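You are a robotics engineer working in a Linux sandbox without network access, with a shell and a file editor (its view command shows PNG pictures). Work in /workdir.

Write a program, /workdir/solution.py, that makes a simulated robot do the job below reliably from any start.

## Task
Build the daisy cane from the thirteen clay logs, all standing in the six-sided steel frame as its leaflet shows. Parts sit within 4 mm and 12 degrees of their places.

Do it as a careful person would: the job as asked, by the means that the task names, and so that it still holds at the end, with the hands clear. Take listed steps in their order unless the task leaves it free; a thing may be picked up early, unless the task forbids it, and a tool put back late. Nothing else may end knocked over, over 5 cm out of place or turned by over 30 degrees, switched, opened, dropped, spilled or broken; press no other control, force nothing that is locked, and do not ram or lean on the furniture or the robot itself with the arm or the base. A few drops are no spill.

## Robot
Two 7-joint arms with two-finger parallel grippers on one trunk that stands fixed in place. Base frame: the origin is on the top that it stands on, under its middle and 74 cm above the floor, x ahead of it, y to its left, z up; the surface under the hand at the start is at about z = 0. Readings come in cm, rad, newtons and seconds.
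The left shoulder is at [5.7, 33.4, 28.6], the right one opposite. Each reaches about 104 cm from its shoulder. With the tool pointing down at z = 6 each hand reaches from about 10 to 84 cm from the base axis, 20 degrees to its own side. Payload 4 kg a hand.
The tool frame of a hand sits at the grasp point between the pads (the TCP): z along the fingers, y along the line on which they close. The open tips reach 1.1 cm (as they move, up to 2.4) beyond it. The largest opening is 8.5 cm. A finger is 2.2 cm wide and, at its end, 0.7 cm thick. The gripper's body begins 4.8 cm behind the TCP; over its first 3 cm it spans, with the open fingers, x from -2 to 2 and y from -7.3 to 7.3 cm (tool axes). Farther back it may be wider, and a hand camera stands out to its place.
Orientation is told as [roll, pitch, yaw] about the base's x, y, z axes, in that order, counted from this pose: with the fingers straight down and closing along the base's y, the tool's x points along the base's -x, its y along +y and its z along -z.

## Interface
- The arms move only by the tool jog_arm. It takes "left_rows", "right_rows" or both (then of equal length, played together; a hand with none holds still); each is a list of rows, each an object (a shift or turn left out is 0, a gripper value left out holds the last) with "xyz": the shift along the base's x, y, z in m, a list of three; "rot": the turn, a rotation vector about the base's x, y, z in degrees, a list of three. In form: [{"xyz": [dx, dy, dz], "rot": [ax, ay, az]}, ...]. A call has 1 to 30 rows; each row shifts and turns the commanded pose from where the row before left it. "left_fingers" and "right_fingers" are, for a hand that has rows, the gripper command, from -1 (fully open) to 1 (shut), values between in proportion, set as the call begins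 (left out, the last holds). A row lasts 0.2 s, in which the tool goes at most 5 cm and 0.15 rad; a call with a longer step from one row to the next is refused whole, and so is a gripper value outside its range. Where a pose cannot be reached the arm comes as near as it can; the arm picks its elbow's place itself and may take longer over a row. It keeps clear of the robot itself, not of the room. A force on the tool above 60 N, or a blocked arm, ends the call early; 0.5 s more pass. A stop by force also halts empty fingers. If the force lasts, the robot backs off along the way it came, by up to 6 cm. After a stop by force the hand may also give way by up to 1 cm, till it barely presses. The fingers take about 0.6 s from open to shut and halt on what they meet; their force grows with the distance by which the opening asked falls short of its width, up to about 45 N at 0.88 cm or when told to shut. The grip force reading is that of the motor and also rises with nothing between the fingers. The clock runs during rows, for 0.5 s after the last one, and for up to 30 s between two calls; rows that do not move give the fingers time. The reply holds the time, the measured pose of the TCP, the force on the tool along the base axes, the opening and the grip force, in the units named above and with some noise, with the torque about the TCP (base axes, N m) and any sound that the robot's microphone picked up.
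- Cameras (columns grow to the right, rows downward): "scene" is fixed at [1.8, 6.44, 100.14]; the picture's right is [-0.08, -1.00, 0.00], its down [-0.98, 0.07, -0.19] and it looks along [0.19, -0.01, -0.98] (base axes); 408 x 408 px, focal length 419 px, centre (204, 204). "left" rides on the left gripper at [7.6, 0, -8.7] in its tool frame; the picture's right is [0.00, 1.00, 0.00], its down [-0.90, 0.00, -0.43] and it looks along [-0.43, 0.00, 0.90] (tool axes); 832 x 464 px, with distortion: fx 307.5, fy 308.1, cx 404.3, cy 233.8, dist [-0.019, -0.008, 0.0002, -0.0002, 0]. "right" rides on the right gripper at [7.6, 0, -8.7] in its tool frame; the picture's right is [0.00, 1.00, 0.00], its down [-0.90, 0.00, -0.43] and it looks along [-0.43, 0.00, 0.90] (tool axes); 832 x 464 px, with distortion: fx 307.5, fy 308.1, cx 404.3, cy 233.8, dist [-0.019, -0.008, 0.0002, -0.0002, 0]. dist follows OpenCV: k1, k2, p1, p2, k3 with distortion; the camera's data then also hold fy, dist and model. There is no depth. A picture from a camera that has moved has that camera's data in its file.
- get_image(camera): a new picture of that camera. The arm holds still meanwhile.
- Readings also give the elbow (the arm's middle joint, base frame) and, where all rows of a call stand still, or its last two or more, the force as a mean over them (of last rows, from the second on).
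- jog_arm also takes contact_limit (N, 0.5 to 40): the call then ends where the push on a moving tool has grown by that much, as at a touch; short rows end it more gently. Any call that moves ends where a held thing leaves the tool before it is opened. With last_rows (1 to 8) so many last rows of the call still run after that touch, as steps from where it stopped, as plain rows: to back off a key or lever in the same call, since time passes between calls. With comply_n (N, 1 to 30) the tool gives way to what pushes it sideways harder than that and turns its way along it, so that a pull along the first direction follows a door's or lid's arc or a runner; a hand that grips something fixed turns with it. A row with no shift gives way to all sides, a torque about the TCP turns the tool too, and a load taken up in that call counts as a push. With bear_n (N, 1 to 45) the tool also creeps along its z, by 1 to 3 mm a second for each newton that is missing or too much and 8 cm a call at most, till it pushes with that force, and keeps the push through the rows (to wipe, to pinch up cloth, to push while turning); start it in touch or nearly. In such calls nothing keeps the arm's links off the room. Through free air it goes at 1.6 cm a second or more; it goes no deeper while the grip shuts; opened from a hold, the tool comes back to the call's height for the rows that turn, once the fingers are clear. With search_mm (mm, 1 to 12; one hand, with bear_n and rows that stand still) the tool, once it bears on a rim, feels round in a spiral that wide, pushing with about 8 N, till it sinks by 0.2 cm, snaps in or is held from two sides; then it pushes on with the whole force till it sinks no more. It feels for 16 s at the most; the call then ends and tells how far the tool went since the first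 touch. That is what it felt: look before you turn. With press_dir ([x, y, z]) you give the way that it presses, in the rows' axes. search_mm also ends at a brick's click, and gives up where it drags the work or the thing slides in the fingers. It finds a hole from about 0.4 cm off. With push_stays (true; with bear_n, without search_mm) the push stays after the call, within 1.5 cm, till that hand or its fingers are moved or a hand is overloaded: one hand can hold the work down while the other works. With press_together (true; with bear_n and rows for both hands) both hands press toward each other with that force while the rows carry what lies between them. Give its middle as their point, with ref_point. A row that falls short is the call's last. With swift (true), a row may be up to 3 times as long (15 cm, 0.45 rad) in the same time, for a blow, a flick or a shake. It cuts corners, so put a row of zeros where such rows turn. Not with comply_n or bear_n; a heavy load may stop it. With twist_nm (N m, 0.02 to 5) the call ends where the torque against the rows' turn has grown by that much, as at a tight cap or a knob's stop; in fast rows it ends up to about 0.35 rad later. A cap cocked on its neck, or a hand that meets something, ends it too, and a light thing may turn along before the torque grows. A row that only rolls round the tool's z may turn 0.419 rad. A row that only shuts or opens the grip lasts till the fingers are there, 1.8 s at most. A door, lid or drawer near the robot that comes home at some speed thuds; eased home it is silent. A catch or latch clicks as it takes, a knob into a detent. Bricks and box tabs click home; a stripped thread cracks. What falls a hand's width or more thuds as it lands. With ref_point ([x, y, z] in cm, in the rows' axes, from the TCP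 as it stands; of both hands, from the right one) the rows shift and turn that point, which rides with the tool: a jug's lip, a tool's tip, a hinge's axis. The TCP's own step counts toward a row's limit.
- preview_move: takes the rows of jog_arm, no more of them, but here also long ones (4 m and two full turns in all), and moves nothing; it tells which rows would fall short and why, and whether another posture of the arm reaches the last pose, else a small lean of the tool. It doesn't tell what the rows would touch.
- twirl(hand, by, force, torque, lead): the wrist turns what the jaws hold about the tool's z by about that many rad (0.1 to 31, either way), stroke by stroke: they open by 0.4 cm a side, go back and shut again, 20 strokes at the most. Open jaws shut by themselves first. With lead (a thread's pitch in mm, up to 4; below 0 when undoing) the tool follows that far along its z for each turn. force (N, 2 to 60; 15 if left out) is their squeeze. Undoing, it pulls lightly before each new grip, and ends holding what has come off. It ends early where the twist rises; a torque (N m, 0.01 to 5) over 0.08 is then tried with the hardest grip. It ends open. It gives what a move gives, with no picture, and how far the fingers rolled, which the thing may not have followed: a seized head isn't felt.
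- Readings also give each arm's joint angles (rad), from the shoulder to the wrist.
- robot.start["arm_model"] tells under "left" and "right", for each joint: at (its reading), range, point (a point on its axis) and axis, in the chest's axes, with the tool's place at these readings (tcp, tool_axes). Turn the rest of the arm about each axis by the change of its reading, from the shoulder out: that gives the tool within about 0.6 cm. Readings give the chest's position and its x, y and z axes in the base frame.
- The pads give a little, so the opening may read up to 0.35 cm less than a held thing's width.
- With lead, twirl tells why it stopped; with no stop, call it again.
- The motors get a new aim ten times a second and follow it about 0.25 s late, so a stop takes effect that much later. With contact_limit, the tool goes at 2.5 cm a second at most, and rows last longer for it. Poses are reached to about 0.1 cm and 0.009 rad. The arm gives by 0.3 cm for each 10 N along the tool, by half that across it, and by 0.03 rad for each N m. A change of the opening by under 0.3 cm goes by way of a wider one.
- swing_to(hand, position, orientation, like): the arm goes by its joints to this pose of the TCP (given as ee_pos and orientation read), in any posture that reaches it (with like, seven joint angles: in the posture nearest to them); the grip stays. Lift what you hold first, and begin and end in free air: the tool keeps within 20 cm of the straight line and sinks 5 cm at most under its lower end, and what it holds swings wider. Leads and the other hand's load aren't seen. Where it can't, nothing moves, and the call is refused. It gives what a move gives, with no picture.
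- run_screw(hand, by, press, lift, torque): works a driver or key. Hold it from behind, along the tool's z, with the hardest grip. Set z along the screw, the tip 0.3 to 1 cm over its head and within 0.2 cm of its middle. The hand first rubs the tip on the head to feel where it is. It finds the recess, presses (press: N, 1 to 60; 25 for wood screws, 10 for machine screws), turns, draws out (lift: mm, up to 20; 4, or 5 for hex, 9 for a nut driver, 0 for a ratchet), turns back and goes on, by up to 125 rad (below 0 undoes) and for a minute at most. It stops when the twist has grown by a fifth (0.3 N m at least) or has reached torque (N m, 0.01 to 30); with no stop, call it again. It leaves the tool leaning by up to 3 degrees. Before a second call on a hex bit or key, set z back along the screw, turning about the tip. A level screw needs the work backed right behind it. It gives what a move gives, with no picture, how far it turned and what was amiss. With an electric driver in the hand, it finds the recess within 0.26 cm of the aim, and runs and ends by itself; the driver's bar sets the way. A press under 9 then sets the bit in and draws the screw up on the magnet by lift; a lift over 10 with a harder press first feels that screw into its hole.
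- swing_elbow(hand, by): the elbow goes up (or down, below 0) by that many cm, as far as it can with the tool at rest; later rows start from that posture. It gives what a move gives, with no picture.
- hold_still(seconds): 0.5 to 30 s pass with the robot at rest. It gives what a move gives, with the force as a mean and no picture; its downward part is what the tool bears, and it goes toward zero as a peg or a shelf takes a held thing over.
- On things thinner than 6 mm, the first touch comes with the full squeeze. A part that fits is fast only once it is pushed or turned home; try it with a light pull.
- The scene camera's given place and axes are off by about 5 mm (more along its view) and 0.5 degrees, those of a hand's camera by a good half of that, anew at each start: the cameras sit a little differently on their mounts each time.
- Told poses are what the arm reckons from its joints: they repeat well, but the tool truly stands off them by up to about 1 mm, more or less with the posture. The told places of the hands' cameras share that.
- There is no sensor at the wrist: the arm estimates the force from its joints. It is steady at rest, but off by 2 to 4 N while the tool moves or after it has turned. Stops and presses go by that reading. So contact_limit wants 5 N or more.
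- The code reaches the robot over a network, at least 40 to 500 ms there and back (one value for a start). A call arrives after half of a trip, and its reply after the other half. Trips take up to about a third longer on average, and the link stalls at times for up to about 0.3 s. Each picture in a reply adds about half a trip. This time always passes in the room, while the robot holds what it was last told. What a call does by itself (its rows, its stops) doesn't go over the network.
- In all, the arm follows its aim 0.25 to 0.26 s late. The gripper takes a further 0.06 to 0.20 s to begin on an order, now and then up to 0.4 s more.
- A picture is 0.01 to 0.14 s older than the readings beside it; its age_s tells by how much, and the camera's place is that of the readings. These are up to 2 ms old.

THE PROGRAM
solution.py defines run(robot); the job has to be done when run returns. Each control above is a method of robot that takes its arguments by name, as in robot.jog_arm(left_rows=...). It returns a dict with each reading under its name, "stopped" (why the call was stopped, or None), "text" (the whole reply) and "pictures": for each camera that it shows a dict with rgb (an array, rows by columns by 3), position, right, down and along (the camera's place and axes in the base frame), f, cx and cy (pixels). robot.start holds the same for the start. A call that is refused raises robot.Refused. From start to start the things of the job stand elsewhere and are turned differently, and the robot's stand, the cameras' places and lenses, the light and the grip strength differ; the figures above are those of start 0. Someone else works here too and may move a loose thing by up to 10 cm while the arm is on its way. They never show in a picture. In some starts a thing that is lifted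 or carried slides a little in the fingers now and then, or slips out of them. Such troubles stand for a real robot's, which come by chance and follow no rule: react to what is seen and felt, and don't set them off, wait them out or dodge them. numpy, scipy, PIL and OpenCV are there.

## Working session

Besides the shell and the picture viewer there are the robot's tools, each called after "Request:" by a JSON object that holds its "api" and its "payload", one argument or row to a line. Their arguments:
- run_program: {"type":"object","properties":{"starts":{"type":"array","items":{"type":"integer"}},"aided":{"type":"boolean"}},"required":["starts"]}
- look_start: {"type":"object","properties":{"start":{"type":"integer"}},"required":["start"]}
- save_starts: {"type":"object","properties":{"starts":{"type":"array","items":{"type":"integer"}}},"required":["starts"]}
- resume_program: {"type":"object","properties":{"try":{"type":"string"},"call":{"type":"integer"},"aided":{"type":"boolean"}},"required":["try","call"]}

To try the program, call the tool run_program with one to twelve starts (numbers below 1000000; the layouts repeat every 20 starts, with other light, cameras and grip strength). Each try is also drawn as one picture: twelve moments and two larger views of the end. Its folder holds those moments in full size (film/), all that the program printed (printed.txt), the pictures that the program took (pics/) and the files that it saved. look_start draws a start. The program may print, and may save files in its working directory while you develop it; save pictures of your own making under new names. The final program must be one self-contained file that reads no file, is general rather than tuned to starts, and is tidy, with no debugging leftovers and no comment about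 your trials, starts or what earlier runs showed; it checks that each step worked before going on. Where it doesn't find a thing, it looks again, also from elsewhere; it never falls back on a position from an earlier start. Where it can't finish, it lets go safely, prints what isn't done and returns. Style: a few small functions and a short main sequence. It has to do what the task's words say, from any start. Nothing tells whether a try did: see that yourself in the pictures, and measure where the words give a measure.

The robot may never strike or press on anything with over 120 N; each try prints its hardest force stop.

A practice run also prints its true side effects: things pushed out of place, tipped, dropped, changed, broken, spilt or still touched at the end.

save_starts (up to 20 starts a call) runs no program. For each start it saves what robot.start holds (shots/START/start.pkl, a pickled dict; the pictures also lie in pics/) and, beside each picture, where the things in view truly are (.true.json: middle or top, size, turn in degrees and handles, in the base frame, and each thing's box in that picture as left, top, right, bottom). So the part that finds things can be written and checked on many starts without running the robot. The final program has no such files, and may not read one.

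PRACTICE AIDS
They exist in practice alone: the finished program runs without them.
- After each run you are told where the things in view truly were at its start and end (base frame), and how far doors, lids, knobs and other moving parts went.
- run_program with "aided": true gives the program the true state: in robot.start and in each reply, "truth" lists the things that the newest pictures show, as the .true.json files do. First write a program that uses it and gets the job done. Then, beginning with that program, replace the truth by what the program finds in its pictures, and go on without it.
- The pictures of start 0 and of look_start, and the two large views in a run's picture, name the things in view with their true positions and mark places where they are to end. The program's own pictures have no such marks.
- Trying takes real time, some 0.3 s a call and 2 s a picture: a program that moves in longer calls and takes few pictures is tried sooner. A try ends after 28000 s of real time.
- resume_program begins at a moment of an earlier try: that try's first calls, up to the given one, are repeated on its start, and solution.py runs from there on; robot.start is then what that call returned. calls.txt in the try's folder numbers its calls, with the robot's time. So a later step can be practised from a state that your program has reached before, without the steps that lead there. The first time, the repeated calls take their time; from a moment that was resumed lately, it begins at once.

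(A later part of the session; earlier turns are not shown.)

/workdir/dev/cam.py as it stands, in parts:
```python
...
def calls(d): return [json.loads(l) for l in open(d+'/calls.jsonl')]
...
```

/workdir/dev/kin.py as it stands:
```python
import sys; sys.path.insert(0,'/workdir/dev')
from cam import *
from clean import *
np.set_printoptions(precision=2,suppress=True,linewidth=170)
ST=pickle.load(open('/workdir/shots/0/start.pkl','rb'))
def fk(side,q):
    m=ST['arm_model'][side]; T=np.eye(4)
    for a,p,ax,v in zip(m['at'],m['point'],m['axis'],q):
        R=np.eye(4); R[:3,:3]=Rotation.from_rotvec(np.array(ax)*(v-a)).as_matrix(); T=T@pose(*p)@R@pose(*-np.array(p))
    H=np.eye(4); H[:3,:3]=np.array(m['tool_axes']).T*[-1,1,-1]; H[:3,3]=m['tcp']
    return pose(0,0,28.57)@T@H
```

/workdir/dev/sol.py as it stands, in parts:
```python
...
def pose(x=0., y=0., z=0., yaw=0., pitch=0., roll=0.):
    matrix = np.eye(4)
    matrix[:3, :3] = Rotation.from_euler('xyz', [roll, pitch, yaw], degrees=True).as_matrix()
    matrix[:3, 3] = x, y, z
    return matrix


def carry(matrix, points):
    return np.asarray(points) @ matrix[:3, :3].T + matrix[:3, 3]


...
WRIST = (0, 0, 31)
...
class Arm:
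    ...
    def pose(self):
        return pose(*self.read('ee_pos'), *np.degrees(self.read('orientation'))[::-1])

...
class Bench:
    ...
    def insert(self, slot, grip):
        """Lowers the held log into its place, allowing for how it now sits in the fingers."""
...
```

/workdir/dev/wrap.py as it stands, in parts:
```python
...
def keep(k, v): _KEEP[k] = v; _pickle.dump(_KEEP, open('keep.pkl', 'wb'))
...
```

Request:
{"api": "run_program", "payload": {
  "starts": [44,45,46,47,48,49,50,51],
  "aided": true
}}

```text
start 44: the program ran to its end; ended at 1738 s after 685 calls; force stops 0; side effects: none; picture: runs/021_start44/film.png
truly, at the start (base frame, cm): black filler log middle [41.1, 5.0, 1.8], turned 31.0 degrees; black filler log middle [42.6, -14.5, 1.8], turned 141.0 degrees; black filler log middle [30.0, 10.3, 1.8], turned 13.0 degrees; black filler log middle [38.7, -26.1, 1.8], turned 71.0 degrees; black filler log middle [16.8, -14.0, 1.8], turned -44.0 degrees; black filler log middle [29.3, 18.4, 1.8], turned 178.0 degrees; white petal log middle [46.9, 8.3, 1.8], turned 83.0 degrees; pink petal log middle [31.5, -9.5, 1.8], turned -22.0 degrees; white petal log middle [35.1, 13.9, 1.8], turned 166.0 degrees; pink petal log middle [20.1, -1.7, 1.8], turned -132.0 degrees; white petal log middle [43.1, -20.7, 1.8], turned 55.0 degrees; pink petal log middle [35.9, -17.2, 1.8], turned 121.0 degrees; round yellow log middle [30.6, -13.9, 1.8], turned -66.0 degrees; cane leaflet middle [62.2, 1.6, 13.3], turned -91.0 degrees; slotted rail middle [35.5, 30.5, 1.0], turned 0.0 degrees; steel cane frame middle [33.0, 0.0, 1.1], turned -90.0 degrees
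truly, at the end (base frame, cm): black filler log middle [36.1, 1.8, 2.7], turned 30.0 degrees; black filler log middle [33.0, -3.5, 2.7], turned -90.0 degrees; black filler log middle [36.0, -1.7, 2.7], turned 150.0 degrees; black filler log middle [33.0, 3.4, 2.7], turned 87.0 degrees; black filler log middle [29.9, 1.8, 2.7], turned 149.0 degrees; black filler log middle [30.0, -1.8, 2.7], turned -151.0 degrees; white petal log middle [30.6, 0.0, 2.7], turned -178.0 degrees; pink petal log middle [31.8, 2.0, 2.7], turned 117.0 degrees; white petal log middle [34.3, 2.1, 2.7], turned 60.0 degrees; pink petal log middle [35.3, 0.0, 2.7], turned 3.0 degrees; white petal log middle [34.1, -2.1, 2.7], turned -60.0 degrees; pink petal log middle [31.8, -2.0, 2.7], turned -120.0 degrees; round yellow log middle [33.0, 0.0, 2.7], turned -94.0 degrees
The cane is built.
{'FORCED': 3, 'ASIDE': 3, 'REFUSED': 2, 'AGAIN': 1, 'MISSED': 1}

start 45: the program ran to its end; ended at 1991 s after 953 calls; force stops 0; side effects: none; picture: runs/021_start45/film.png
truly, at the start (base frame, cm): black filler log middle [15.8, 15.7, 1.8], turned 34.0 degrees; black filler log middle [38.2, 29.9, 1.8], turned -156.0 degrees; black filler log middle [12.9, -6.7, 1.8], turned -60.0 degrees; black filler log middle [39.0, 20.9, 1.8], turned -28.0 degrees; black filler log middle [41.1, 41.1, 1.8], turned 54.0 degrees; white petal log middle [33.9, 29.6, 1.8], turned -174.0 degrees; pink petal log middle [27.3, -15.4, 1.8], turned -41.0 degrees; white petal log middle [29.8, -8.7, 1.8], turned -99.0 degrees; pink petal log middle [10.7, 19.9, 1.8], turned -70.0 degrees; white petal log middle [10.8, 14.0, 1.8], turned -91.0 degrees; pink petal log middle [33.7, -1.7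, 1.8], turned 13.0 degrees; round yellow log middle [39.8, -0.4, 1.8], turned 77.0 degrees; sign post middle [37.0, 61.3, 11.2], turned -90.0 degrees; sign post middle [37.0, 65.7, 11.2], turned -90.0 degrees; stepped cheek middle [27.0, 61.3, 6.6], turned -90.0 degrees; stepped cheek middle [27.0, 65.7, 6.6], turned -90.0 degrees
truly, at the end (base frame, cm): black filler log middle [25.0, 13.3, 2.7], turned 30.0 degrees; black filler log middle [24.9, 16.8, 2.7], turned 149.0 degrees; black filler log middle [28.0, 11.5, 2.7], turned -90.0 degrees; black filler log middle [28.1, 18.5, 2.7], turned -90.0 degrees; white petal log middle [29.2, 17.1, 2.7], turned 59.0 degrees; pink petal log middle [30.1, 15.0, 2.7], turned -1.0 degrees; white petal log middle [25.5, 15.1, 2.7], turned -178.0 degrees; pink petal log middle [11.2, 28.7, 1.0], turned 120.0 degrees; white petal log middle [29.2, 12.8, 2.7], turned -58.0 degrees; pink petal log middle [26.9, 17.2, 2.7], turned 119.0 degrees; round yellow log middle [39.8, -0.4, 1.8], turned 77.0 degrees
Stopped: a pink log is out of reach.
Not in place: pink log at -120 degrees, yellow log at 0 degrees
{'FORCED': 5, 'ASIDE': 26, 'REFUSED': 86, 'DROP': 1, 'MISSED': 1}

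start 46: the program ran to its end; ended at 1736 s after 666 calls; force stops 0; side effects: none; picture: runs/021_start46/film.png
truly, at the start (base frame, cm): black filler log middle [19.1, -5.8, 1.8], turned 123.0 degrees; black filler log middle [30.1, -10.0, 1.8], turned 22.0 degrees; black filler log middle [37.4, 27.0, 1.8], turned 27.0 degrees; black filler log middle [40.5, -8.7, 1.8], turned -5.0 degrees; black filler log middle [11.2, -10.7, 1.8], turned -38.0 degrees; black filler log middle [37.0, 8.7, 1.8], turned 116.0 degrees; white petal log middle [31.1, 18.3, 1.8], turned 111.0 degrees; pink petal log middle [37.2, 3.2, 1.8], turned -104.0 degrees; white petal log middle [42.3, 7.3, 1.8], turned -143.0 degrees; pink petal log middle [28.3, -31.3, 1.8], turned -31.0 degrees; white petal log middle [17.4, 12.7, 1.8], turned 83.0 degrees; pink petal log middle [26.9, -25.0, 1.8], turned 37.0 degrees; round yellow log middle [28.5, -14.3, 1.8], turned 166.0 degrees; cane leaflet middle [55.9, -3.9, 13.3], turned -89.0 degrees; steel cane frame middle [28.0, 5.0, 1.1], turned -90.0 degrees; slotted rail middle [30.5, 35.5, 1.0], turned 0.0 degrees
truly, at the end (base frame, cm): black filler log middle [31.1, 3.3, 2.7], turned 150.0 degrees; black filler log middle [28.0, 1.5, 2.7], turned 90.0 degrees; black filler log middle [28.0, 8.4, 2.7], turned -91.0 degrees; black filler log middle [25.0, 3.3, 2.7], turned 28.0 degrees; black filler log middle [24.9, 6.8, 2.7], turned 150.0 degrees; black filler log middle [31.0, 6.7, 2.7], turned -149.0 degrees; white petal log middle [29.1, 2.9, 2.7], turned -57.0 degrees; pink petal log middle [30.4, 5.0, 2.7], turned 0.0 degrees; white petal log middle [25.5, 5.1, 2.7], turned -179.0 degrees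; pink petal log middle [26.7, 3.0, 2.7], turned -120.0 degrees; white petal log middle [29.3, 7.1, 2.7], turned 62.0 degrees; pink petal log middle [26.8, 7.0, 2.7], turned 120.0 degrees; round yellow log middle [27.8, 5.0, 2.7], turned 168.0 degrees
The cane is built.
{'FORCED': 3, 'ASIDE': 3, 'AGAIN': 1}

start 47: the program ran to its end; ended at 2512 s after 1014 calls; force stops 0; side effects: none; picture: runs/021_start47/film.png
truly, at the start (base frame, cm): black filler log middle [48.7, 4.7, 1.8], turned 84.0 degrees; black filler log middle [19.4, -12.6, 1.8], turned 160.0 degrees; black filler log middle [45.3, -0.9, 1.8], turned 100.0 degrees; black filler log middle [43.4, 12.3, 1.8], turned 26.0 degrees; black filler log middle [49.8, -17.2, 1.8], turned -82.0 degrees; black filler log middle [39.0, 13.5, 1.8], turned -61.0 degrees; white petal log middle [33.0, 11.9, 1.8], turned 179.0 degrees; pink petal log middle [24.0, 6.3, 1.8], turned -138.0 degrees; white petal log middle [37.9, 23.9, 1.8], turned -65.0 degrees; pink petal log middle [41.9, -11.9, 1.8], turned -159.0 degrees; white petal log middle [48.0, -9.4, 1.8], turned 132.0 degrees; pink petal log middle [30.0, -12.3, 1.8], turned 41.0 degrees; round yellow log middle [44.3, -17.7, 1.8], turned -115.0 degrees; cane leaflet middle [63.1, -1.3, 13.3], turned -90.0 degrees; slotted rail middle [35.5, 30.5, 1.0], turned 0.0 degrees; sign post middle [42.0, 46.3, 11.2], turned -90.0 degrees
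truly, at the end (base frame, cm): black filler log middle [33.0, 3.6, 2.7], turned 91.0 degrees; black filler log middle [30.0, -1.7, 2.7], turned -151.0 degrees; black filler log middle [36.1, 1.7, 2.7], turned -150.0 degrees; black filler log middle [36.0, -1.7, 2.7], turned 150.0 degrees; black filler log middle [29.9, 1.8, 2.7], turned 150.0 degrees; black filler log middle [33.0, -3.5, 2.7], turned 90.0 degrees; white petal log middle [34.2, 2.2, 2.7], turned 61.0 degrees; pink petal log middle [31.7, 2.1, 2.7], turned 120.0 degrees; white petal log middle [34.2, -2.1, 2.7], turned -60.0 degrees; pink petal log middle [31.8, -2.0, 2.7], turned -121.0 degrees; white petal log middle [30.5, 0.0, 2.7], turned 179.0 degrees; pink petal log middle [35.3, 0.0, 2.7], turned 1.0 degrees; round yellow log middle [32.9, 0.0, 2.7], turned -102.0 degrees
The cane is built.
{'FORCED': 7, 'ASIDE': 10, 'REFUSED': 4, 'AGAIN': 2}

start 48: the program ran to its end; ended at 2459 s after 1006 calls; force stops 0; side effects: none; picture: runs/021_start48/film.png
truly, at the start (base frame, cm): black filler log middle [17.5, -1.4, 1.8], turned -28.0 degrees; black filler log middle [15.7, 22.1, 1.8], turned 140.0 degrees; black filler log middle [41.9, 27.5, 1.8], turned 148.0 degrees; black filler log middle [21.0, 4.7, 1.8], turned -150.0 degrees; black filler log middle [14.9, -15.5, 1.8], turned 34.0 degrees; black filler log middle [46.4, 15.1, 1.8], turned -149.0 degrees; white petal log middle [46.5, 7.6, 1.8], turned 116.0 degrees; pink petal log middle [25.8, -15.2, 1.8], turned 109.0 degrees; white petal log middle [26.0, 20.4, 1.8], turned 89.0 degrees; pink petal log middle [41.9, -3.7, 1.8], turned 135.0 degrees; white petal log middle [32.7, -7.5, 1.8],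 turned -6.0 degrees; pink petal log middle [31.0, -14.7, 1.8], turned -21.0 degrees; round yellow log middle [11.0, 6.1, 1.8], turned -109.0 degrees; cane leaflet middle [62.4, 5.0, 13.3], turned -90.0 degrees; steel cane frame middle [33.0, 5.0, 1.1], turned -90.0 degrees; slotted rail middle [35.5, 35.5, 1.0], turned 0.0 degrees
truly, at the end (base frame, cm): black filler log middle [36.1, 3.3, 2.7], turned 150.0 degrees; black filler log middle [30.0, 6.9, 2.7], turned 150.0 degrees; black filler log middle [30.1, 3.3, 2.7], turned 29.0 degrees; black filler log middle [36.0, 6.7, 2.7], turned -151.0 degrees; black filler log middle [33.0, 8.5, 2.7], turned 91.0 degrees; black filler log middle [33.1, 1.5, 2.7], turned 90.0 degrees; white petal log middle [34.3, 7.1, 2.7], turned 61.0 degrees; pink petal log middle [31.8, 7.0, 2.7], turned 120.0 degrees; white petal log middle [30.6, 5.1, 2.7], turned 179.0 degrees; pink petal log middle [35.3, 5.0, 2.7], turned -1.0 degrees; white petal log middle [34.2, 2.9, 2.7], turned -58.0 degrees; pink petal log middle [31.9, 3.0, 2.7], turned -120.0 degrees; round yellow log middle [33.0, 5.1, 2.7], turned -112.0 degrees
The cane is built.
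{'FORCED': 7, 'ASIDE': 9, 'AGAIN': 4}

start 49: the program ran to its end; ended at 2282 s after 952 calls; force stops 0; side effects: none; picture: runs/021_start49/film.png
truly, at the start (base frame, cm): black filler log middle [39.7, 20.6, 1.8], turned -34.0 degrees; black filler log middle [32.0, 9.2, 1.8], turned 173.0 degrees; black filler log middle [28.0, -15.0, 1.8], turned -119.0 degrees; black filler log middle [45.1, 1.3, 1.8], turned 56.0 degrees; black filler log middle [16.4, -5.6, 1.8], turned 109.0 degrees; black filler log middle [18.0, 6.6, 1.8], turned 85.0 degrees; white petal log middle [16.4, 13.1, 1.8], turned 5.0 degrees; pink petal log middle [34.9, -29.2, 1.8], turned -130.0 degrees; white petal log middle [23.6, 2.7, 1.8], turned 173.0 degrees; pink petal log middle [37.5, -18.9, 1.8], turned -113.0 degrees; white petal log middle [44.5, 7.4, 1.8], turned 27.0 degrees; pink petal log middle [47.7, -10.0, 1.8], turned -93.0 degrees; round yellow log middle [38.5, -10.0, 1.8], turned -99.0 degrees; cane leaflet middle [62.4, 0.0, 13.3], turned -90.0 degrees; sign post middle [42.0, 46.3, 11.2], turned -90.0 degrees; slotted rail middle [35.5, 30.5, 1.0], turned 0.0 degrees
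truly, at the end (base frame, cm): black filler log middle [30.0, 1.8, 2.7], turned 150.0 degrees; black filler log middle [36.1, 1.8, 2.7], turned 29.0 degrees; black filler log middle [30.0, -1.7, 2.7], turned 31.0 degrees; black filler log middle [36.1, -1.8, 2.7], turned -29.0 degrees; black filler log middle [33.0, 3.5, 2.7], turned 90.0 degrees; black filler log middle [33.1, -3.5, 2.7], turned 89.0 degrees; white petal log middle [30.6, 0.0, 2.7], turned -179.0 degrees; pink petal log middle [31.9, 2.0, 2.7], turned 120.0 degrees; white petal log middle [34.2, 2.2, 2.7], turned 60.0 degrees; pink petal log middle [35.5, 0.0, 2.7], turned -1.0 degrees; white petal log middle [34.3, -2.1, 2.7], turned -60.0 degrees; pink petal log middle [31.8, -2.0, 2.7], turned -120.0 degrees; round yellow log middle [33.0, 0.0, 2.7], turned -126.0 degrees
The cane is built.
{'FORCED': 5, 'ASIDE': 10, 'REFUSED': 6, 'AGAIN': 4}

start 50: the program ran to its end; ended at 1655 s after 785 calls; force stops 0; side effects: none; picture: runs/021_start50/film.png
truly, at the start (base frame, cm): black filler log middle [43.0, 15.5, 1.8], turned -61.0 degrees; black filler log middle [32.1, 7.7, 1.8], turned -12.0 degrees; black filler log middle [37.2, 7.8, 1.8], turned 106.0 degrees; black filler log middle [20.8, -21.4, 1.8], turned -178.0 degrees; black filler log middle [48.6, 16.9, 1.8], turned 19.0 degrees; black filler log middle [21.3, -7.6, 1.8], turned 129.0 degrees; white petal log middle [16.3, -3.0, 1.8], turned 90.0 degrees; pink petal log middle [32.4, -36.8, 1.8], turned 115.0 degrees; white petal log middle [48.2, -12.5, 1.8], turned -120.0 degrees; pink petal log middle [45.6, -2.4, 1.8], turned -138.0 degrees; white petal log middle [25.0, -14.3, 1.8],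 turned 18.0 degrees; pink petal log middle [33.7, -15.5, 1.8], turned 166.0 degrees; round yellow log middle [11.9, -24.3, 1.8], turned 119.0 degrees; cane leaflet middle [62.4, -5.0, 13.3], turned -90.0 degrees; slotted rail middle [35.5, 25.5, 1.0], turned 0.0 degrees; steel cane frame middle [33.0, -5.0, 1.1], turned -90.0 degrees
truly, at the end (base frame, cm): black filler log middle [30.0, -3.2, 2.7], turned 150.0 degrees; black filler log middle [33.0, -8.5, 2.7], turned 90.0 degrees; black filler log middle [35.9, -6.7, 2.7], turned 149.0 degrees; black filler log middle [30.1, -6.8, 2.7], turned 28.0 degrees; black filler log middle [33.1, -1.5, 2.7], turned 90.0 degrees; black filler log middle [36.1, -3.2, 2.7], turned -150.0 degrees; white petal log middle [34.2, -7.1, 2.7], turned -62.0 degrees; pink petal log middle [35.3, -5.0, 2.7], turned 1.0 degrees; white petal log middle [30.6, -5.0, 2.7], turned 179.0 degrees; pink petal log middle [31.9, -7.0, 2.7], turned -120.0 degrees; white petal log middle [34.3, -2.9, 2.7], turned 62.0 degrees; pink petal log middle [31.8, -2.9, 2.7], turned 121.0 degrees; round yellow log middle [33.0, -5.0, 2.7], turned 131.0 degrees
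The cane is built.
{'FORCED': 4, 'ASIDE': 6, 'AGAIN': 2, 'REFUSED': 7, 'STUCK': 1}

start 51: the program ran to its end; ended at 1804 s after 828 calls; force stops 0; side effects: none; picture: runs/021_start51/film.png
truly, at the start (base frame, cm): black filler log middle [26.3, 18.2, 1.8], turned -50.0 degrees; black filler log middle [38.8, -4.4, 1.8], turned -175.0 degrees; black filler log middle [37.4, -36.6, 1.8], turned -36.0 degrees; black filler log middle [36.9, -22.7, 1.8], turned -36.0 degrees; black filler log middle [14.2, 5.1, 1.8], turned 88.0 degrees; black filler log middle [18.0, -0.7, 1.8], turned -103.0 degrees; white petal log middle [23.9, 10.3, 1.8], turned -77.0 degrees; pink petal log middle [43.2, -6.9, 1.8], turned 9.0 degrees; white petal log middle [37.7, 12.1, 1.8], turned 19.0 degrees; pink petal log middle [36.2, -13.8, 1.8], turned -27.0 degrees; white petal log middle [15.2, 19.4, 1.8], turned 139.0 degrees; pink petal log middle [30.7, 9.9, 1.8], turned -58.0 degrees; round yellow log middle [21.9, -12.4, 1.8], turned -157.0 degrees; cane leaflet middle [57.5, -5.8, 13.3], turned -90.0 degrees; slotted rail middle [30.5, 30.5, 1.0], turned 0.0 degrees; steel cane frame middle [28.0, 0.0, 1.1], turned -90.0 degrees
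truly, at the end (base frame, cm): black filler log middle [25.0, -1.8, 2.7], turned 30.0 degrees; black filler log middle [31.0, -1.8, 2.7], turned -33.0 degrees; black filler log middle [27.9, 3.4, 2.7], turned -91.0 degrees; black filler log middle [25.0, 1.8, 2.7], turned -30.0 degrees; black filler log middle [27.9, -3.5, 2.7], turned 88.0 degrees; black filler log middle [31.1, 1.7, 2.7], turned 30.0 degrees; white petal log middle [29.2, -2.1, 2.7], turned -61.0 degrees; pink petal log middle [30.5, 0.0, 2.7], turned 0.0 degrees; white petal log middle [29.2, 2.1, 2.7], turned 61.0 degrees; pink petal log middle [26.8, -2.1, 2.7], turned -123.0 degrees; white petal log middle [25.6, 0.0, 2.7], turned -178.0 degrees; pink petal log middle [26.8, 2.0, 2.7], turned 121.0 degrees; round yellow log middle [28.2, -0.1, 2.7], turned -159.0 degrees
The cane is built.
{'FORCED': 5, 'ASIDE': 12, 'REFUSED': 10, 'MISSED': 1, 'AGAIN': 1}
```

```bash
cd /workdir && grep -nE 'PICK|DROP|MISSED|FORCED|aside' runs/021_start45/log.txt | sed 's/array(//g; s/  */ /g' | cut -d: -f2- | cut -c1-130 | tail -32; echo; grep -A22 PICK runs/021_start45/log.txt | tail -22 | grep way | sed 's/  */ /g' | grep -v REFUSED | head -8; grep REFUSED runs/021_start45/log.txt | sed 's/.*} //' | sort | uniq -c; grep -h -B1 'REFUSED.*stand_aside' runs/021_*/log.txt | grep -v '^--' | sed "s/  */ /g; s/REFUSED swing_to \['travel', 'stand_aside', 'fill'\]//; s/it found.*//" | paste - - | awk 'NR%3==0' | cut -c1-170
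```

```text
[705] REFUSED swing_to ['travel', 'stand_aside', 'fill'] {'position': [47.69, 46.91, 18.0], 'orientation': [0.0, 0.0, 0.69]} it fo
[705] REFUSED swing_to ['travel', 'stand_aside', 'fill'] {'position': [26.96, 29.84, 15.0], 'orientation': [-0.0, 1.05, 0.69]} it 
[706] REFUSED swing_to ['travel', 'stand_aside', 'fill'] {'position': [27.59, 4.43, 18.0], 'orientation': [0.0, 0.0, -1.58]} it fo
[706] REFUSED swing_to ['travel', 'stand_aside', 'fill'] {'position': [48.06, 49.02, 18.0], 'orientation': [0.0, 0.0, 1.04]} it fo
[706] REFUSED swing_to ['travel', 'stand_aside', 'fill'] {'position': [34.43, 25.89, 15.0], 'orientation': [0.0, 1.05, 1.04]} it f
[707] REFUSED swing_to ['travel', 'stand_aside', 'fill'] {'position': [27.59, 4.43, 18.0], 'orientation': [0.0, 0.0, -1.58]} it fo
[707] REFUSED swing_to ['travel', 'stand_aside', 'fill'] {'position': [48.18, 43.95, 18.0], 'orientation': [0.0, 0.0, 0.69]} it fo
[707] REFUSED swing_to ['travel', 'stand_aside', 'fill'] {'position': [27.46, 26.88, 15.0], 'orientation': [-0.0, 1.05, 0.69]} it 
[708] REFUSED swing_to ['travel', 'stand_aside', 'fill'] {'position': [27.59, 4.43, 18.0], 'orientation': [0.0, 0.0, -1.58]} it fo
[708] REFUSED swing_to ['travel', 'stand_aside', 'fill'] {'position': [21.81, -22.01, 18.0], 'orientation': [0.0, 0.0, -1.41]} it 
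[708] REFUSED swing_to ['travel', 'stand_aside', 'fill'] {'position': [17.39, 4.48, 15.0], 'orientation': [-0.0, 1.05, -1.41]} it 
[709] REFUSED swing_to ['travel', 'stand_aside', 'fill'] {'position': [27.59, 4.43, 18.0], 'orientation': [0.0, 0.0, -1.58]} it fo
[709] REFUSED swing_to ['travel', 'stand_aside', 'fill'] {'position': [33.85, 52.99, 18.0], 'orientation': [0.0, 0.0, 1.56]} it fo
[709] REFUSED swing_to ['travel', 'stand_aside', 'fill'] {'position': [33.61, 26.14, 15.0], 'orientation': [0.0, 1.05, 1.56]} it f
[710] REFUSED swing_to ['travel', 'stand_aside', 'fill'] {'position': [27.59, 4.43, 18.0], 'orientation': [0.0, 0.0, -1.58]} it fo
[710] REFUSED swing_to ['travel', 'stand_aside', 'fill'] {'position': [48.52, 47.47, 18.0], 'orientation': [0.0, 0.0, 0.86]} it fo
[710] REFUSED swing_to ['travel', 'stand_aside', 'fill'] {'position': [31.08, 27.06, 15.0], 'orientation': [-0.0, 1.05, 0.86]} it 
[711] REFUSED swing_to ['travel', 'stand_aside', 'fill'] {'position': [27.59, 4.43, 18.0], 'orientation': [0.0, 0.0, -1.58]} it fo
[711] REFUSED swing_to ['travel', 'stand_aside', 'fill'] {'position': [36.18, 52.54, 18.0], 'orientation': [0.0, 0.0, 1.21]} it fo
[711] REFUSED swing_to ['travel', 'stand_aside', 'fill'] {'position': [26.77, 27.4, 15.0], 'orientation': [0.0, 1.05, 1.21]} it fo
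[712] REFUSED swing_to ['travel', 'stand_aside', 'fill'] {'position': [27.59, 4.43, 18.0], 'orientation': [0.0, 0.0, -1.58]} it fo
[712] REFUSED swing_to ['travel', 'stand_aside', 'fill'] {'position': [19.51, -8.2, 18.0], 'orientation': [0.0, 0.0, -1.41]} it fo
[712] REFUSED swing_to ['travel', 'stand_aside', 'fill'] {'position': [15.09, 18.28, 15.0], 'orientation': [0.0, 1.05, -1.41]} it 
[713] REFUSED swing_to ['travel', 'stand_aside', 'fill'] {'position': [27.59, 4.43, 18.0], 'orientation': [0.0, 0.0, -1.58]} it fo
[713] REFUSED swing_to ['travel', 'stand_aside', 'fill'] {'position': [27.58, 4.47, 18.0], 'orientation': [0.0, 0.0, -1.58]} it fo
[713] REFUSED swing_to ['travel', 'stand_aside', 'fill'] {'position': [27.46, -11.03, 15.0], 'orientation': [0.0, -0.52, -1.58]} i
[714] STOP jog_arm ['let_go', 'stand_aside', 'fill'] thud [27.5, -11.12, 15.0]
[731] PICK pink [ 27. -10.9 1. ] [179 30 90]
[748] aside 1685.9 ([ 0.03, 0.04, -1.79]), 'tilt', 180) w 2.65 22.4
[766] PICK pink [14.8 10.2 1.8] [-43 0 0]
[800] PICK pink [33.8 -1.8 1.8] [13 0 0]
[831] PICK pink [11.2 28.7 1. ] [120 30 90]

[831] way left 1 17.0 [30 60 0] 2.71
[836] way right 1 39.9 [-150 -30 0] 2.71
[840] way right 1 49.5 [ 30 -30 0] 2.71
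[841] way right 2 53.9 [120 0 0] 3.6
[841] way right 2 54.0 [-150 0 0] 2.71
[841] way right 2 54.1 [-60 0 0] 3.6
[841] way right 2 54.2 [30 0 0] 2.71
[841] way left 1 89.7 [-150 -30 0] 2.71
     86 it found no way there; nothing moved
[693]  {'position': [9.52, -17.67, 18.0], 'orientation': [0.0, 0.0, -1.75]} 	[693]  {'position': [14.43, 8.73, 15.0], 'orientation': [0.0, 1.05, -1.75]} 
[694] ASIDE [14. 15.1 1.8] 2.0 [-91 60 0]	[695]  {'position': [27.59, 4.43, 18.0], 'orientation': [0.0, 0.0, -1.58]} 
[696]  {'position': [-2.02, -11.17, 18.0], 'orientation': [0.0, 0.0, -2.8]} 	[696]  {'position': [23.29, -2.22, 15.0], 'orientation': [0.0, 1.05, -2.8]} 
[697] ASIDE [19.3 0.4 1.8] 2.5 [-91 60 0]	[698]  {'position': [27.59, 4.43, 18.0], 'orientation': [0.0, 0.0, -1.58]} 
[699]  {'position': [7.63, -7.81, 18.0], 'orientation': [0.0, 0.0, -1.93]} 	[699]  {'position': [17.05, 17.34, 15.0], 'orientation': [0.0, 1.05, -1.93]} 
[700] ASIDE [17.2 6.1 1.8] 3.3 [-111 60 0]	[701]  {'position': [27.59, 4.43, 18.0], 'orientation': [0.0, 0.0, -1.58]} 
[702]  {'position': [38.15, 43.8, 18.0], 'orientation': [0.0, 0.0, 0.86]} 	[702]  {'position': [20.71, 23.39, 15.0], 'orientation': [-0.0, 1.05, 0.86]} 
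[703] ASIDE [22.6 24.6 1.8] 4.8 [29 60 0]	[704]  {'position': [27.59, 4.43, 18.0], 'orientation': [0.0, 0.0, -1.58]} 
[705]  {'position': [47.69, 46.91, 18.0], 'orientation': [0.0, 0.0, 0.69]} 	[705]  {'position': [26.96, 29.84, 15.0], 'orientation': [-0.0, 1.05, 0.69]} 
[706] ASIDE [26.2 25.9 1.8] 6.5 [39 60 0]	[707]  {'position': [27.59, 4.43, 18.0], 'orientation': [0.0, 0.0, -1.58]} 
[708]  {'position': [21.81, -22.01, 18.0], 'orientation': [0.0, 0.0, -1.41]} 	[708]  {'position': [17.39, 4.48, 15.0], 'orientation': [-0.0, 1.05, -1.41]} 
[709] ASIDE [30. 25.8 1.8] 7.0 [49 60 0]	[710]  {'position': [27.59, 4.43, 18.0], 'orientation': [0.0, 0.0, -1.58]} 
[711]  {'position': [36.18, 52.54, 18.0], 'orientation': [0.0, 0.0, 1.21]} 	[711]  {'position': [26.77, 27.4, 15.0], 'orientation': [0.0, 1.05, 1.21]} 
[713]  {'position': [27.59, 4.43, 18.0], 'orientation': [0.0, 0.0, -1.58]} 	[713]  {'position': [27.58, 4.47, 18.0], 'orientation': [0.0, 0.0, -1.58]} 
[140] ASIDE [35.9 16.6 1.8] 3.1 [170 60 0]	[142]  {'position': [7.51, 21.59, 18.0], 'orientation': [0.0, 0.0, 2.97]} 
[666]  {'position': [3.65, -23.37, 18.0], 'orientation': [0.0, 0.0, -2.8]} 	[666]  {'position': [28.93, -14.32, 15.0], 'orientation': [0.0, 1.05, -2.8]} 
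[151]  {'position': [16.16, 5.17, 15.0], 'orientation': [-0.0, 1.05, 2.27]} 	[157] ASIDE [16.8 -0.1 1.8] 7.8 [90 60 0]
[160]  {'position': [17.81, 8.23, 15.0], 'orientation': [0.0, 1.05, 2.45]} 	[176] short [-0.25 0.2 -4.79]
```

```bash
cd /workdir && export PYTHONPATH=dev:$PYTHONPATH OMP_NUM_THREADS=1 && cat > dev/cl.py <<'E'
"cl.py run from to: hand poses and joints"
import sys; sys.path.insert(0,'/workdir/dev')
from kin import *
for c in calls('/workdir/runs/'+sys.argv[1]):
    s=c['state']
    if int(sys.argv[2])<=c['n']<=int(sys.argv[3]) and s: print(c['n'],c['side'][0],c['call'][:5],c['stack'][2:4],round(c['t']),np.round(s['ee_pos'],1),np.degrees(s['orientation']).round()[::-1],np.round(s['joint angles'],2),(c['stopped'] or '')[:70])
E
python3 dev/cl.py 021_start45 682 695 | sed 's/  */ /g'; python3 dev/cl.py 021_start45 831 842 | sed 's/  */ /g'; grep -hE 'STOP|MISSED' runs/021_*/log.txt | grep -vE "'lower', '(insert|straighten|stand_aside)'|_hook_pick', 'fill'\] +thud" | sed 's/  */ /g' | cut -c1-190
```

```text
683 l jog_a ['rise', 'travel'] 1552 [27.3 -8.4 15. ] [88. 25. -0.] [ 0.94 0.39 0.03 2.08 -0.73 0.43 1.32] 
684 l swing ['travel', 'reach_over'] 1563 [27.6 4.5 18. ] [-91. 0. 0.] [ 0.92 0.28 0. 1.99 -0. 0.88 -2.48] 
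685 l swing ['travel', 'reach_over'] 1567 [ 27.5 -11. 15. ] [-90. -30. -0.] [ 0.92 0.42 -0. 2.08 -0.99 0.38 -1.6 ] 
686 l jog_a ['travel', 'reach_over'] 1568 [ 27.4 -11. 10.6] [-90. -30. -0.] [ 0.76 0.53 -0.21 2.12 -1.23 0.22 -1.31] 
687 l jog_a ['settle', 'reach_over'] 1570 [ 27.5 -11. 5.4] [-91. -30. 0.] [ 0.35 0.86 -0.84 2.14 -1.22 -0.28 -1.14] 
688 l jog_a ['look', 'pick'] 1571 [ 27.5 -11. 5.4] [-91. -30. 0.] [ 0.35 0.86 -0.84 2.14 -1.22 -0.28 -1.14] 
690 l jog_a ['lower', 'pick'] 1573 [ 27.5 -11. 2.6] [-91. -30. 0.] [ 0.33 0.98 -0.88 2.14 -1.08 -0.38 -1.23] 
691 l jog_a ['pinch', 'pick'] 1574 [ 27.5 -11.1 2.6] [-91. -30. 0.] [ 0.33 0.98 -0.88 2.14 -1.08 -0.38 -1.23] 
692 l jog_a ['rise', 'pick'] 1576 [ 27.4 -11.1 10.2] [-90. -30. -0.] [ 0.35 0.71 -0.83 2.11 -1.85 -0.19 -0.59] 
693 l jog_a ['rise', 'travel'] 1578 [ 27.5 -11.1 15. ] [-90. -30. -0.] [ 0.18 0.72 -1.11 2.06 -2.07 -0.4 -0.38] 
694 l jog_a ['rise', 'travel'] 1579 [ 27.5 -11.1 15. ] [-90. -30. -0.] [ 0.18 0.72 -1.11 2.06 -2.07 -0.4 -0.38] 
695 l jog_a ['rise', 'travel'] 1580 [ 27.5 -11.1 15. ] [-90. -30. -0.] [ 0.18 0.72 -1.11 2.06 -2.07 -0.4 -0.38] 
832 r swing ['travel', 'use'] 1884 [35. -0. 30.] [-180. -0. -0.] [ 0.85 0.32 0.01 1.49 -0. 1.33 -0.84] 
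833 r swing ['park', 'use'] 1888 [ 60. -33. 59.] [180. 50. -0.] [ 0.2 -0.01 0.21 1.31 -0.01 0.96 0.01] 
834 l swing ['use', 'reach_over'] 1891 [34.9 -0. 30. ] [180. 0. -0.] [ 0.84 0.33 -0.02 1.48 0.01 1.33 -0.86] 
835 l jog_a ['rise', 'travel'] 1892 [35. -0. 30.] [180. -0. -0.] [ 0.83 0.33 -0.02 1.48 0. 1.33 -0.85] 
836 l swing ['travel', 'reach_over'] 1903 [36. 42.8 18. ] [30. -0. 0.] [-0.38 0.2 -0.07 2.1 0.02 0.84 2.92] 
837 l swing ['travel', 'use'] 1915 [35. -0. 30.] [180. 0. 0.] [ 0.88 0.32 0.04 1.49 -0.01 1.32 -0.83] 
838 l swing ['park', 'use'] 1918 [60. 33. 59.1] [180. 50. 0.] [ 0.17 -0. 0.18 1.31 -0.01 0.97 0.01] 
839 r swing ['use', 'reach_over'] 1922 [35. 0. 30.] [180. 0. 0.] [ 0.83 0.32 -0.03 1.49 0.01 1.33 -0.86] 
840 r jog_a ['rise', 'travel'] 1922 [35. 0. 30.] [180. 0. 0.] [ 0.82 0.32 -0.03 1.49 0.01 1.33 -0.86] 
841 r jog_a ['rise', 'travel'] 1924 [35. 0. 30.] [180. 0. 0.] [ 0.82 0.32 -0.03 1.49 0.01 1.33 -0.86] 
842 r swing ['travel', 'use'] 1925 [35. 0. 30.] [180. 0. 0.] [ 0.82 0.32 -0.03 1.49 0.01 1.33 -0.86] 
[595] STOP jog_arm ['lower', 'pick', '_hook_pick', 'fill'] stopped in row 6 (right hand): the arm was blocked (upper ar None [30.71, -12.54, 3.18]
[595] MISSED True
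[667] STOP DROP jog_arm ['rise', 'pick', '_hook_pick', 'fill'] stopped in row 5 (left hand): the held thing left the tool; None [27.29, -15.44, 12.58]
[667] MISSED True
[714] STOP jog_arm ['let_go', 'stand_aside', 'fill'] thud [27.5, -11.12, 15.0]
[543] STOP jog_arm ['rise', 'pick', '_hook_pick', 'fill'] stopped in row 3 (right hand): the arm was blocked; the comm None [35.49, -15.46, 4.25]
[156] STOP jog_arm ['rise', 'stand_aside', 'fill'] stopped in row 3 (right hand): the arm was blocked (upper ar None [25.7, -18.68, 6.49]
[167] STOP jog_arm ['stand_aside', 'fill'] stopped in row 3 (right hand): the arm was blocked; the comm None [26.04, -15.54, 8.72]
[168] STOP jog_arm ['rise', 'travel', 'stand_aside', 'fill'] stopped in row 3 (right hand): the arm was blocked; the comm None [25.83, -15.37, 10.16]
[175] STOP jog_arm ['stand_aside', 'fill'] stopped in row 4 (right hand): the arm was blocked (upper ar None [26.14, -12.41, 8.4]
[176] STOP jog_arm ['rise', 'travel', 'stand_aside', 'fill'] stopped in row 3 (right hand): the arm was blocked; the comm None [25.89, -12.21, 10.21]
[464] MISSED False
```

```bash
cd /workdir && export PYTHONPATH=dev:$PYTHONPATH OMP_NUM_THREADS=1 && grep -ho '"stopped": "[^"]*blocked[^"]*"' runs/0[12]*/calls.jsonl | sed 's/row [0-9]*//' | sort | uniq -c | cut -c1-260; grep -c blocked runs/01[3679]*/log.txt runs/021*/log.txt | grep -v ':0'; python3 dev/cl.py 021_start44 589 598 | sed 's/  */ /g'; python3 dev/cl.py 021_start51 153 158 | sed 's/  */ /g'; python3 dev/cl.py 021_start45 714 720 | sed 's/  */ /g'; python3 -c "
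from kin import *
print(np.round(ST['arm_model']['right']['range'],2).tolist())"
```

```text
     28 "stopped": "stopped (right hand): the arm was blocked (upper arm on something outside); the commanded pose is now the measured one"
      2 "stopped": "stopped (right hand): the arm was blocked; the commanded pose is now the measured one"
      5 "stopped": "stopped in  (right hand): the arm was blocked (upper arm on something outside); the commanded pose is now the measured one"
      5 "stopped": "stopped in  (right hand): the arm was blocked; the commanded pose is now the measured one"
runs/021_start44/log.txt:1
runs/021_start48/log.txt:1
runs/021_start51/log.txt:7
589 r jog_a ['settle', 'reach_over'] 1532 [ 30.5 -12.6 5. ] [-74. 60. 0.] [-0.43 1.03 -0.35 2.24 -1. 0.74 3.06] 
590 r jog_a ['settle', 'reach_over'] 1534 [ 30.5 -12.7 4.9] [-74. 60. 0.] [-0.45 1.04 -0.37 2.24 -0.99 0.72 3.05] 
591 r jog_a ['settle', 'reach_over'] 1535 [ 30.5 -12.7 4.9] [-74. 60. 0.] [-0.47 1.05 -0.39 2.24 -0.97 0.71 3.03] 
592 r jog_a ['settle', 'reach_over'] 1536 [ 30.6 -12.7 4.9] [-74. 60. 0.] [-0.49 1.06 -0.42 2.23 -0.94 0.68 3. ] 
593 r jog_a ['look', 'pick'] 1537 [ 30.6 -12.7 4.9] [-74. 60. 0.] [-0.49 1.06 -0.42 2.23 -0.94 0.68 3. ] 
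595 r jog_a ['lower', 'pick'] 1541 [ 30.7 -12.5 3.2] [-71. 58. 2.] [-0.52 1.12 -0.48 2.22 -0.88 0.59 2.97] stopped in row 6 (right hand): the arm was blocked (upper arm on somet
596 r jog_a ['let_go', 'pick'] 1542 [ 30.7 -12.5 3.2] [-71. 58. 2.] [-0.52 1.12 -0.48 2.22 -0.88 0.59 2.97] 
597 r jog_a ['rise', 'let_go'] 1544 [ 30.7 -12.6 6.2] [-71. 58. 3.] [-0.56 1.05 -0.56 2.23 -0.8 0.6 2.84] 
598 r jog_a ['rise', 'let_go'] 1545 [ 30.7 -12.5 10.2] [-71. 58. 3.] [-0.6 0.94 -0.63 2.25 -0.75 0.65 2.71] 
153 r swing ['travel', 'stand_aside'] 391 [ 35. -43.9 18. ] [-70. 0. 0.] [-0.34 0.18 0.04 2.12 -0.01 0.84 2.31] 
154 r swing ['travel', 'stand_aside'] 394 [ 25.6 -18.7 15. ] [-70. 60. -0.] [-0.41 0.68 -0.07 2.32 -0.78 1.12 2.98] 
155 r jog_a ['travel', 'stand_aside'] 395 [ 25.6 -18.7 10.7] [-70. 60. -0.] [-0.51 0.83 -0.2 2.31 -0.77 0.95 3.01] 
156 r jog_a ['rise', 'stand_aside'] 397 [ 25.7 -18.7 6.5] [-68. 59. 1.] [-0.56 0.97 -0.28 2.29 -0.74 0.8 3.03] stopped in row 3 (right hand): the arm was blocked (upper arm on somet
157 r jog_a ['stand_aside', 'fill'] 398 [ 25.6 -18.7 10.7] [-70. 60. 0.] [-0.66 0.87 -0.4 2.31 -0.66 0.84 2.86] 
158 r jog_a ['rise', 'travel'] 400 [ 25.7 -18.7 15. ] [-70. 60. 0.] [-0.72 0.74 -0.49 2.31 -0.62 0.94 2.74] 
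714 l jog_a ['let_go', 'stand_aside'] 1604 [ 27.5 -11.1 15. ] [-90. -30. -0.] [ 0.18 0.72 -1.11 2.06 -2.07 -0.4 -0.38] 
715 l jog_a ['rise', 'let_go'] 1606 [ 27.5 -11.1 18. ] [-90. -30. -0.] [ 0.11 0.71 -1.23 2.02 -2.16 -0.51 -0.3 ] 
716 l jog_a ['rise', 'let_go'] 1607 [ 27.4 -11. 22. ] [-90. -30. -0.] [ 0.04 0.69 -1.37 1.96 -2.26 -0.63 -0.22] 
717 l jog_a ['rise', 'travel'] 1608 [ 27.4 -11. 22. ] [-90. -30. -0.] [ 0.04 0.69 -1.37 1.96 -2.26 -0.63 -0.22] 
718 l swing ['travel', 'inspect'] 1615 [27.6 4.4 18. ] [-90. 0. 0.] [ 0.95 0.28 0.04 1.98 -0.01 0.88 -2.47] 
719 l swing ['travel', 'inspect'] 1616 [24.9 11.5 15.1] [-90. 0. 0.] [ 0.89 0.19 0.05 2.24 -0.01 0.71 -2.39] 
720 l jog_a ['travel', 'inspect'] 1618 [24.9 11.4 10.5] [-90. 0. 0.] [ 0.85 0.31 0.01 2.3 -0. 0.53 -2.41] 
[[-3.05, 3.05], [-2.2, 2.2], [-3.05, 3.05], [0.03, 2.53], [-3.05, 3.05], [-2.04, 2.04], [-3.05, 3.05]]
```

```bash
cd /workdir && export PYTHONPATH=dev:$PYTHONPATH OMP_NUM_THREADS=1 && cat > dev/elb.py <<'E'
import sys; sys.path.insert(0,'/workdir/dev')
from kin import *
D=[]
for d in sorted(sum([glob.glob(f'/workdir/runs/{r}*') for r in sys.argv[1:]],[])):
    K=pickle.load(open(d+'/keep.pkl','rb')); F=K['right'][0]; C=[c for c in calls(d) if c['state']]
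    R=[c for c in C if c['side']=='right' and c['n']>6]
    wy=lambda c:carry(pose(*c['state']['ee_pos'],*np.degrees(c['state']['orientation'])[::-1]),WRIST)[1]
    a=min(R,key=lambda c:c['state']['elbow'][1]); w=min(R,key=wy); b=max(C[6:],key=lambda c:abs(c['state']['joint angles'][2]))
    g=a['state']['elbow'][1]-F[1,3]+59
    if g<16 or abs(b['state']['joint angles'][2])>.6: print(d[14:],round(F[1,3]),'elbow gap',round(g),a['n'],a['stack'][2],'wrist',round(wy(w)-F[1,3]+59),'j3',b['n'],b['tag'],np.round(b['state']['joint angles'],1))
    p={}
    for c in C:
        q=np.array(c['state']['joint angles'])
        if c['call']=='jog_arm' and c['side'] in p and c['stack'][2]=='lower': D.append((*p[c['side']],q[2]-p[c['side']][2]))
        p[c['side']]=q
D=np.array(D)
for j,bins in ((6,[0,1,1.5,2,2.3,2.5,2.7,2.9,3.1]),(5,[0,.2,.3,.4,.5,.6,.8,2.1])):
    print('j',j+1,*[f'{lo}:{abs(D[m,7]).mean():.2f}({m.sum()})' for lo,hi in zip(bins,bins[1:]) if (m:=(abs(D[:,j])>=lo)&(abs(D[:,j])<hi)).any()])
E
python3 dev/elb.py 017 019 021 | sed 's/  */ /g'
```

```text
017_start22 10 elbow gap 15 492 park wrist 16 j3 120 ['pick'] [ 0.2 0.6 -0.4 1.8 0.3 0.8 2.8]
017_start25 15 elbow gap 10 25 park wrist 11 j3 272 ['insert'] [ 0.2 0.2 -0.5 2.4 0.2 0.6 2.8]
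019_start35 10 elbow gap 15 567 park wrist 16 j3 87 ['pick'] [ 0.7 0.5 -0.5 1.9 0.3 0.8 2.8]
019_start38 10 elbow gap 15 312 park wrist 16 j3 149 ['pick'] [ 1. 0.7 0.5 1.6 -0.4 0.9 -2.8]
019_start42 10 elbow gap 15 326 park wrist 16 j3 122 ['pick'] [ 0.2 0.6 -0.4 1.8 0.3 0.8 2.8]
021_start44 0 elbow gap 6 597 rise wrist 20 j3 599 ['inspect'] [-0.6 0.8 -0.7 2.2 -0.7 0.8 2.6]
021_start45 15 elbow gap 10 658 park wrist 11 j3 716 ['stand_aside'] [ 0. 0.7 -1.4 2. -2.3 -0.6 -0.2]
021_start47 0 elbow gap 25 25 park wrist 26 j3 151 ['inspect'] [-0.5 0.8 -0.7 2.3 -0.5 0.9 2.5]
021_start48 5 elbow gap 6 541 lower wrist 13 j3 371 ['inspect'] [-0.2 1. -1. 2.3 -0.9 0.3 2.5]
021_start51 0 elbow gap 6 168 rise wrist 15 j3 176 ['stand_aside'] [-0.6 1. -0.6 2.3 -0.7 0.6 2.7]
j 7 0:0.00(236) 1:0.01(133) 1.5:0.01(178) 2:0.01(102) 2.3:0.01(90) 2.5:0.01(98) 2.7:0.03(164) 2.9:0.08(19)
j 6 0:0.06(7) 0.2:0.04(5) 0.3:0.01(6) 0.4:0.01(77) 0.5:0.01(124) 0.6:0.01(470) 0.8:0.01(331)
```

```bash
cd /workdir && export PYTHONPATH=dev:$PYTHONPATH OMP_NUM_THREADS=1 && python3 - <<'E'
from kin import *
import re
a=np.array([.18,.72,-1.11,2.06,-2.07,-.4,-.38]); b=np.array([.92,.28,0,1.99,0,.88,-2.48])
print(np.array([fk('left',a+(b-a)*t)[:3,3] for t in np.linspace(0,1,6)]).round().tolist())
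a=np.array([.04,.69,-1.37,1.96,-2.26,-.63,-.22])
print(np.array([fk('left',a+(b-a)*t)[:3,3] for t in np.linspace(0,1,6)]).round().tolist())
for d in sorted(glob.glob('/workdir/runs/021*')):
    L=[l.split() for l in open(d+'/log.txt') if ' placed' in l or '*' in l]; out=[]
    for p,l,n in zip(L,L[1:],L[2:]):
        if l[-1]=='AGAIN':
            i=int(l[2]); tr=lambda r:np.array([float(x.split('/')[1].strip('!')) for x in r[2:]])
            out.append(f"{i}:{p[2+i]}>{n[2+i]}(+{(tr(n)-tr(p)).max():.1f})")
    print(d[-2:],*out)
E
```

```text
[[27.0, -11.0, 15.0], [29.0, -17.0, 17.0], [26.0, -19.0, 19.0], [23.0, -15.0, 18.0], [23.0, -7.0, 17.0], [27.0, 5.0, 18.0]]
[[28.0, -11.0, 22.0], [32.0, -18.0, 23.0], [30.0, -21.0, 25.0], [25.0, -19.0, 22.0], [23.0, -10.0, 18.0], [27.0, 5.0, 18.0]]
44 11:0.5/0.2>0.2/0.2(+0.0)
45
46 9:0.5/0.3>0.1/0.0(+0.0)
47 12:0.6/0.6>0.3/0.3(+0.0) 7:0.5/0.3>0.2/0.0(+0.0)
48 9:0.8/0.8>0.4/0.3(+0.0) 6:0.5/0.4>0.2/0.3(+0.0) 10:0.9/0.7>0.3/0.2(+0.0) 11:0.6/0.5>0.3/0.3(+0.0)
49 9:0.7/0.5>0.6/0.3(+0.0) 9:0.6/0.3>0.2/0.2(+0.0) 11:0.5/0.2>0.4/0.2(+0.0) 10:0.5/0.5>0.2/0.3(+0.0)
50 9:0.6/0.5>0.3/0.3(+0.0) 10:0.5/0.5>0.2/0.1(+0.0)
51 9:0.5/0.5>0.4/0.3(+0.0)
```

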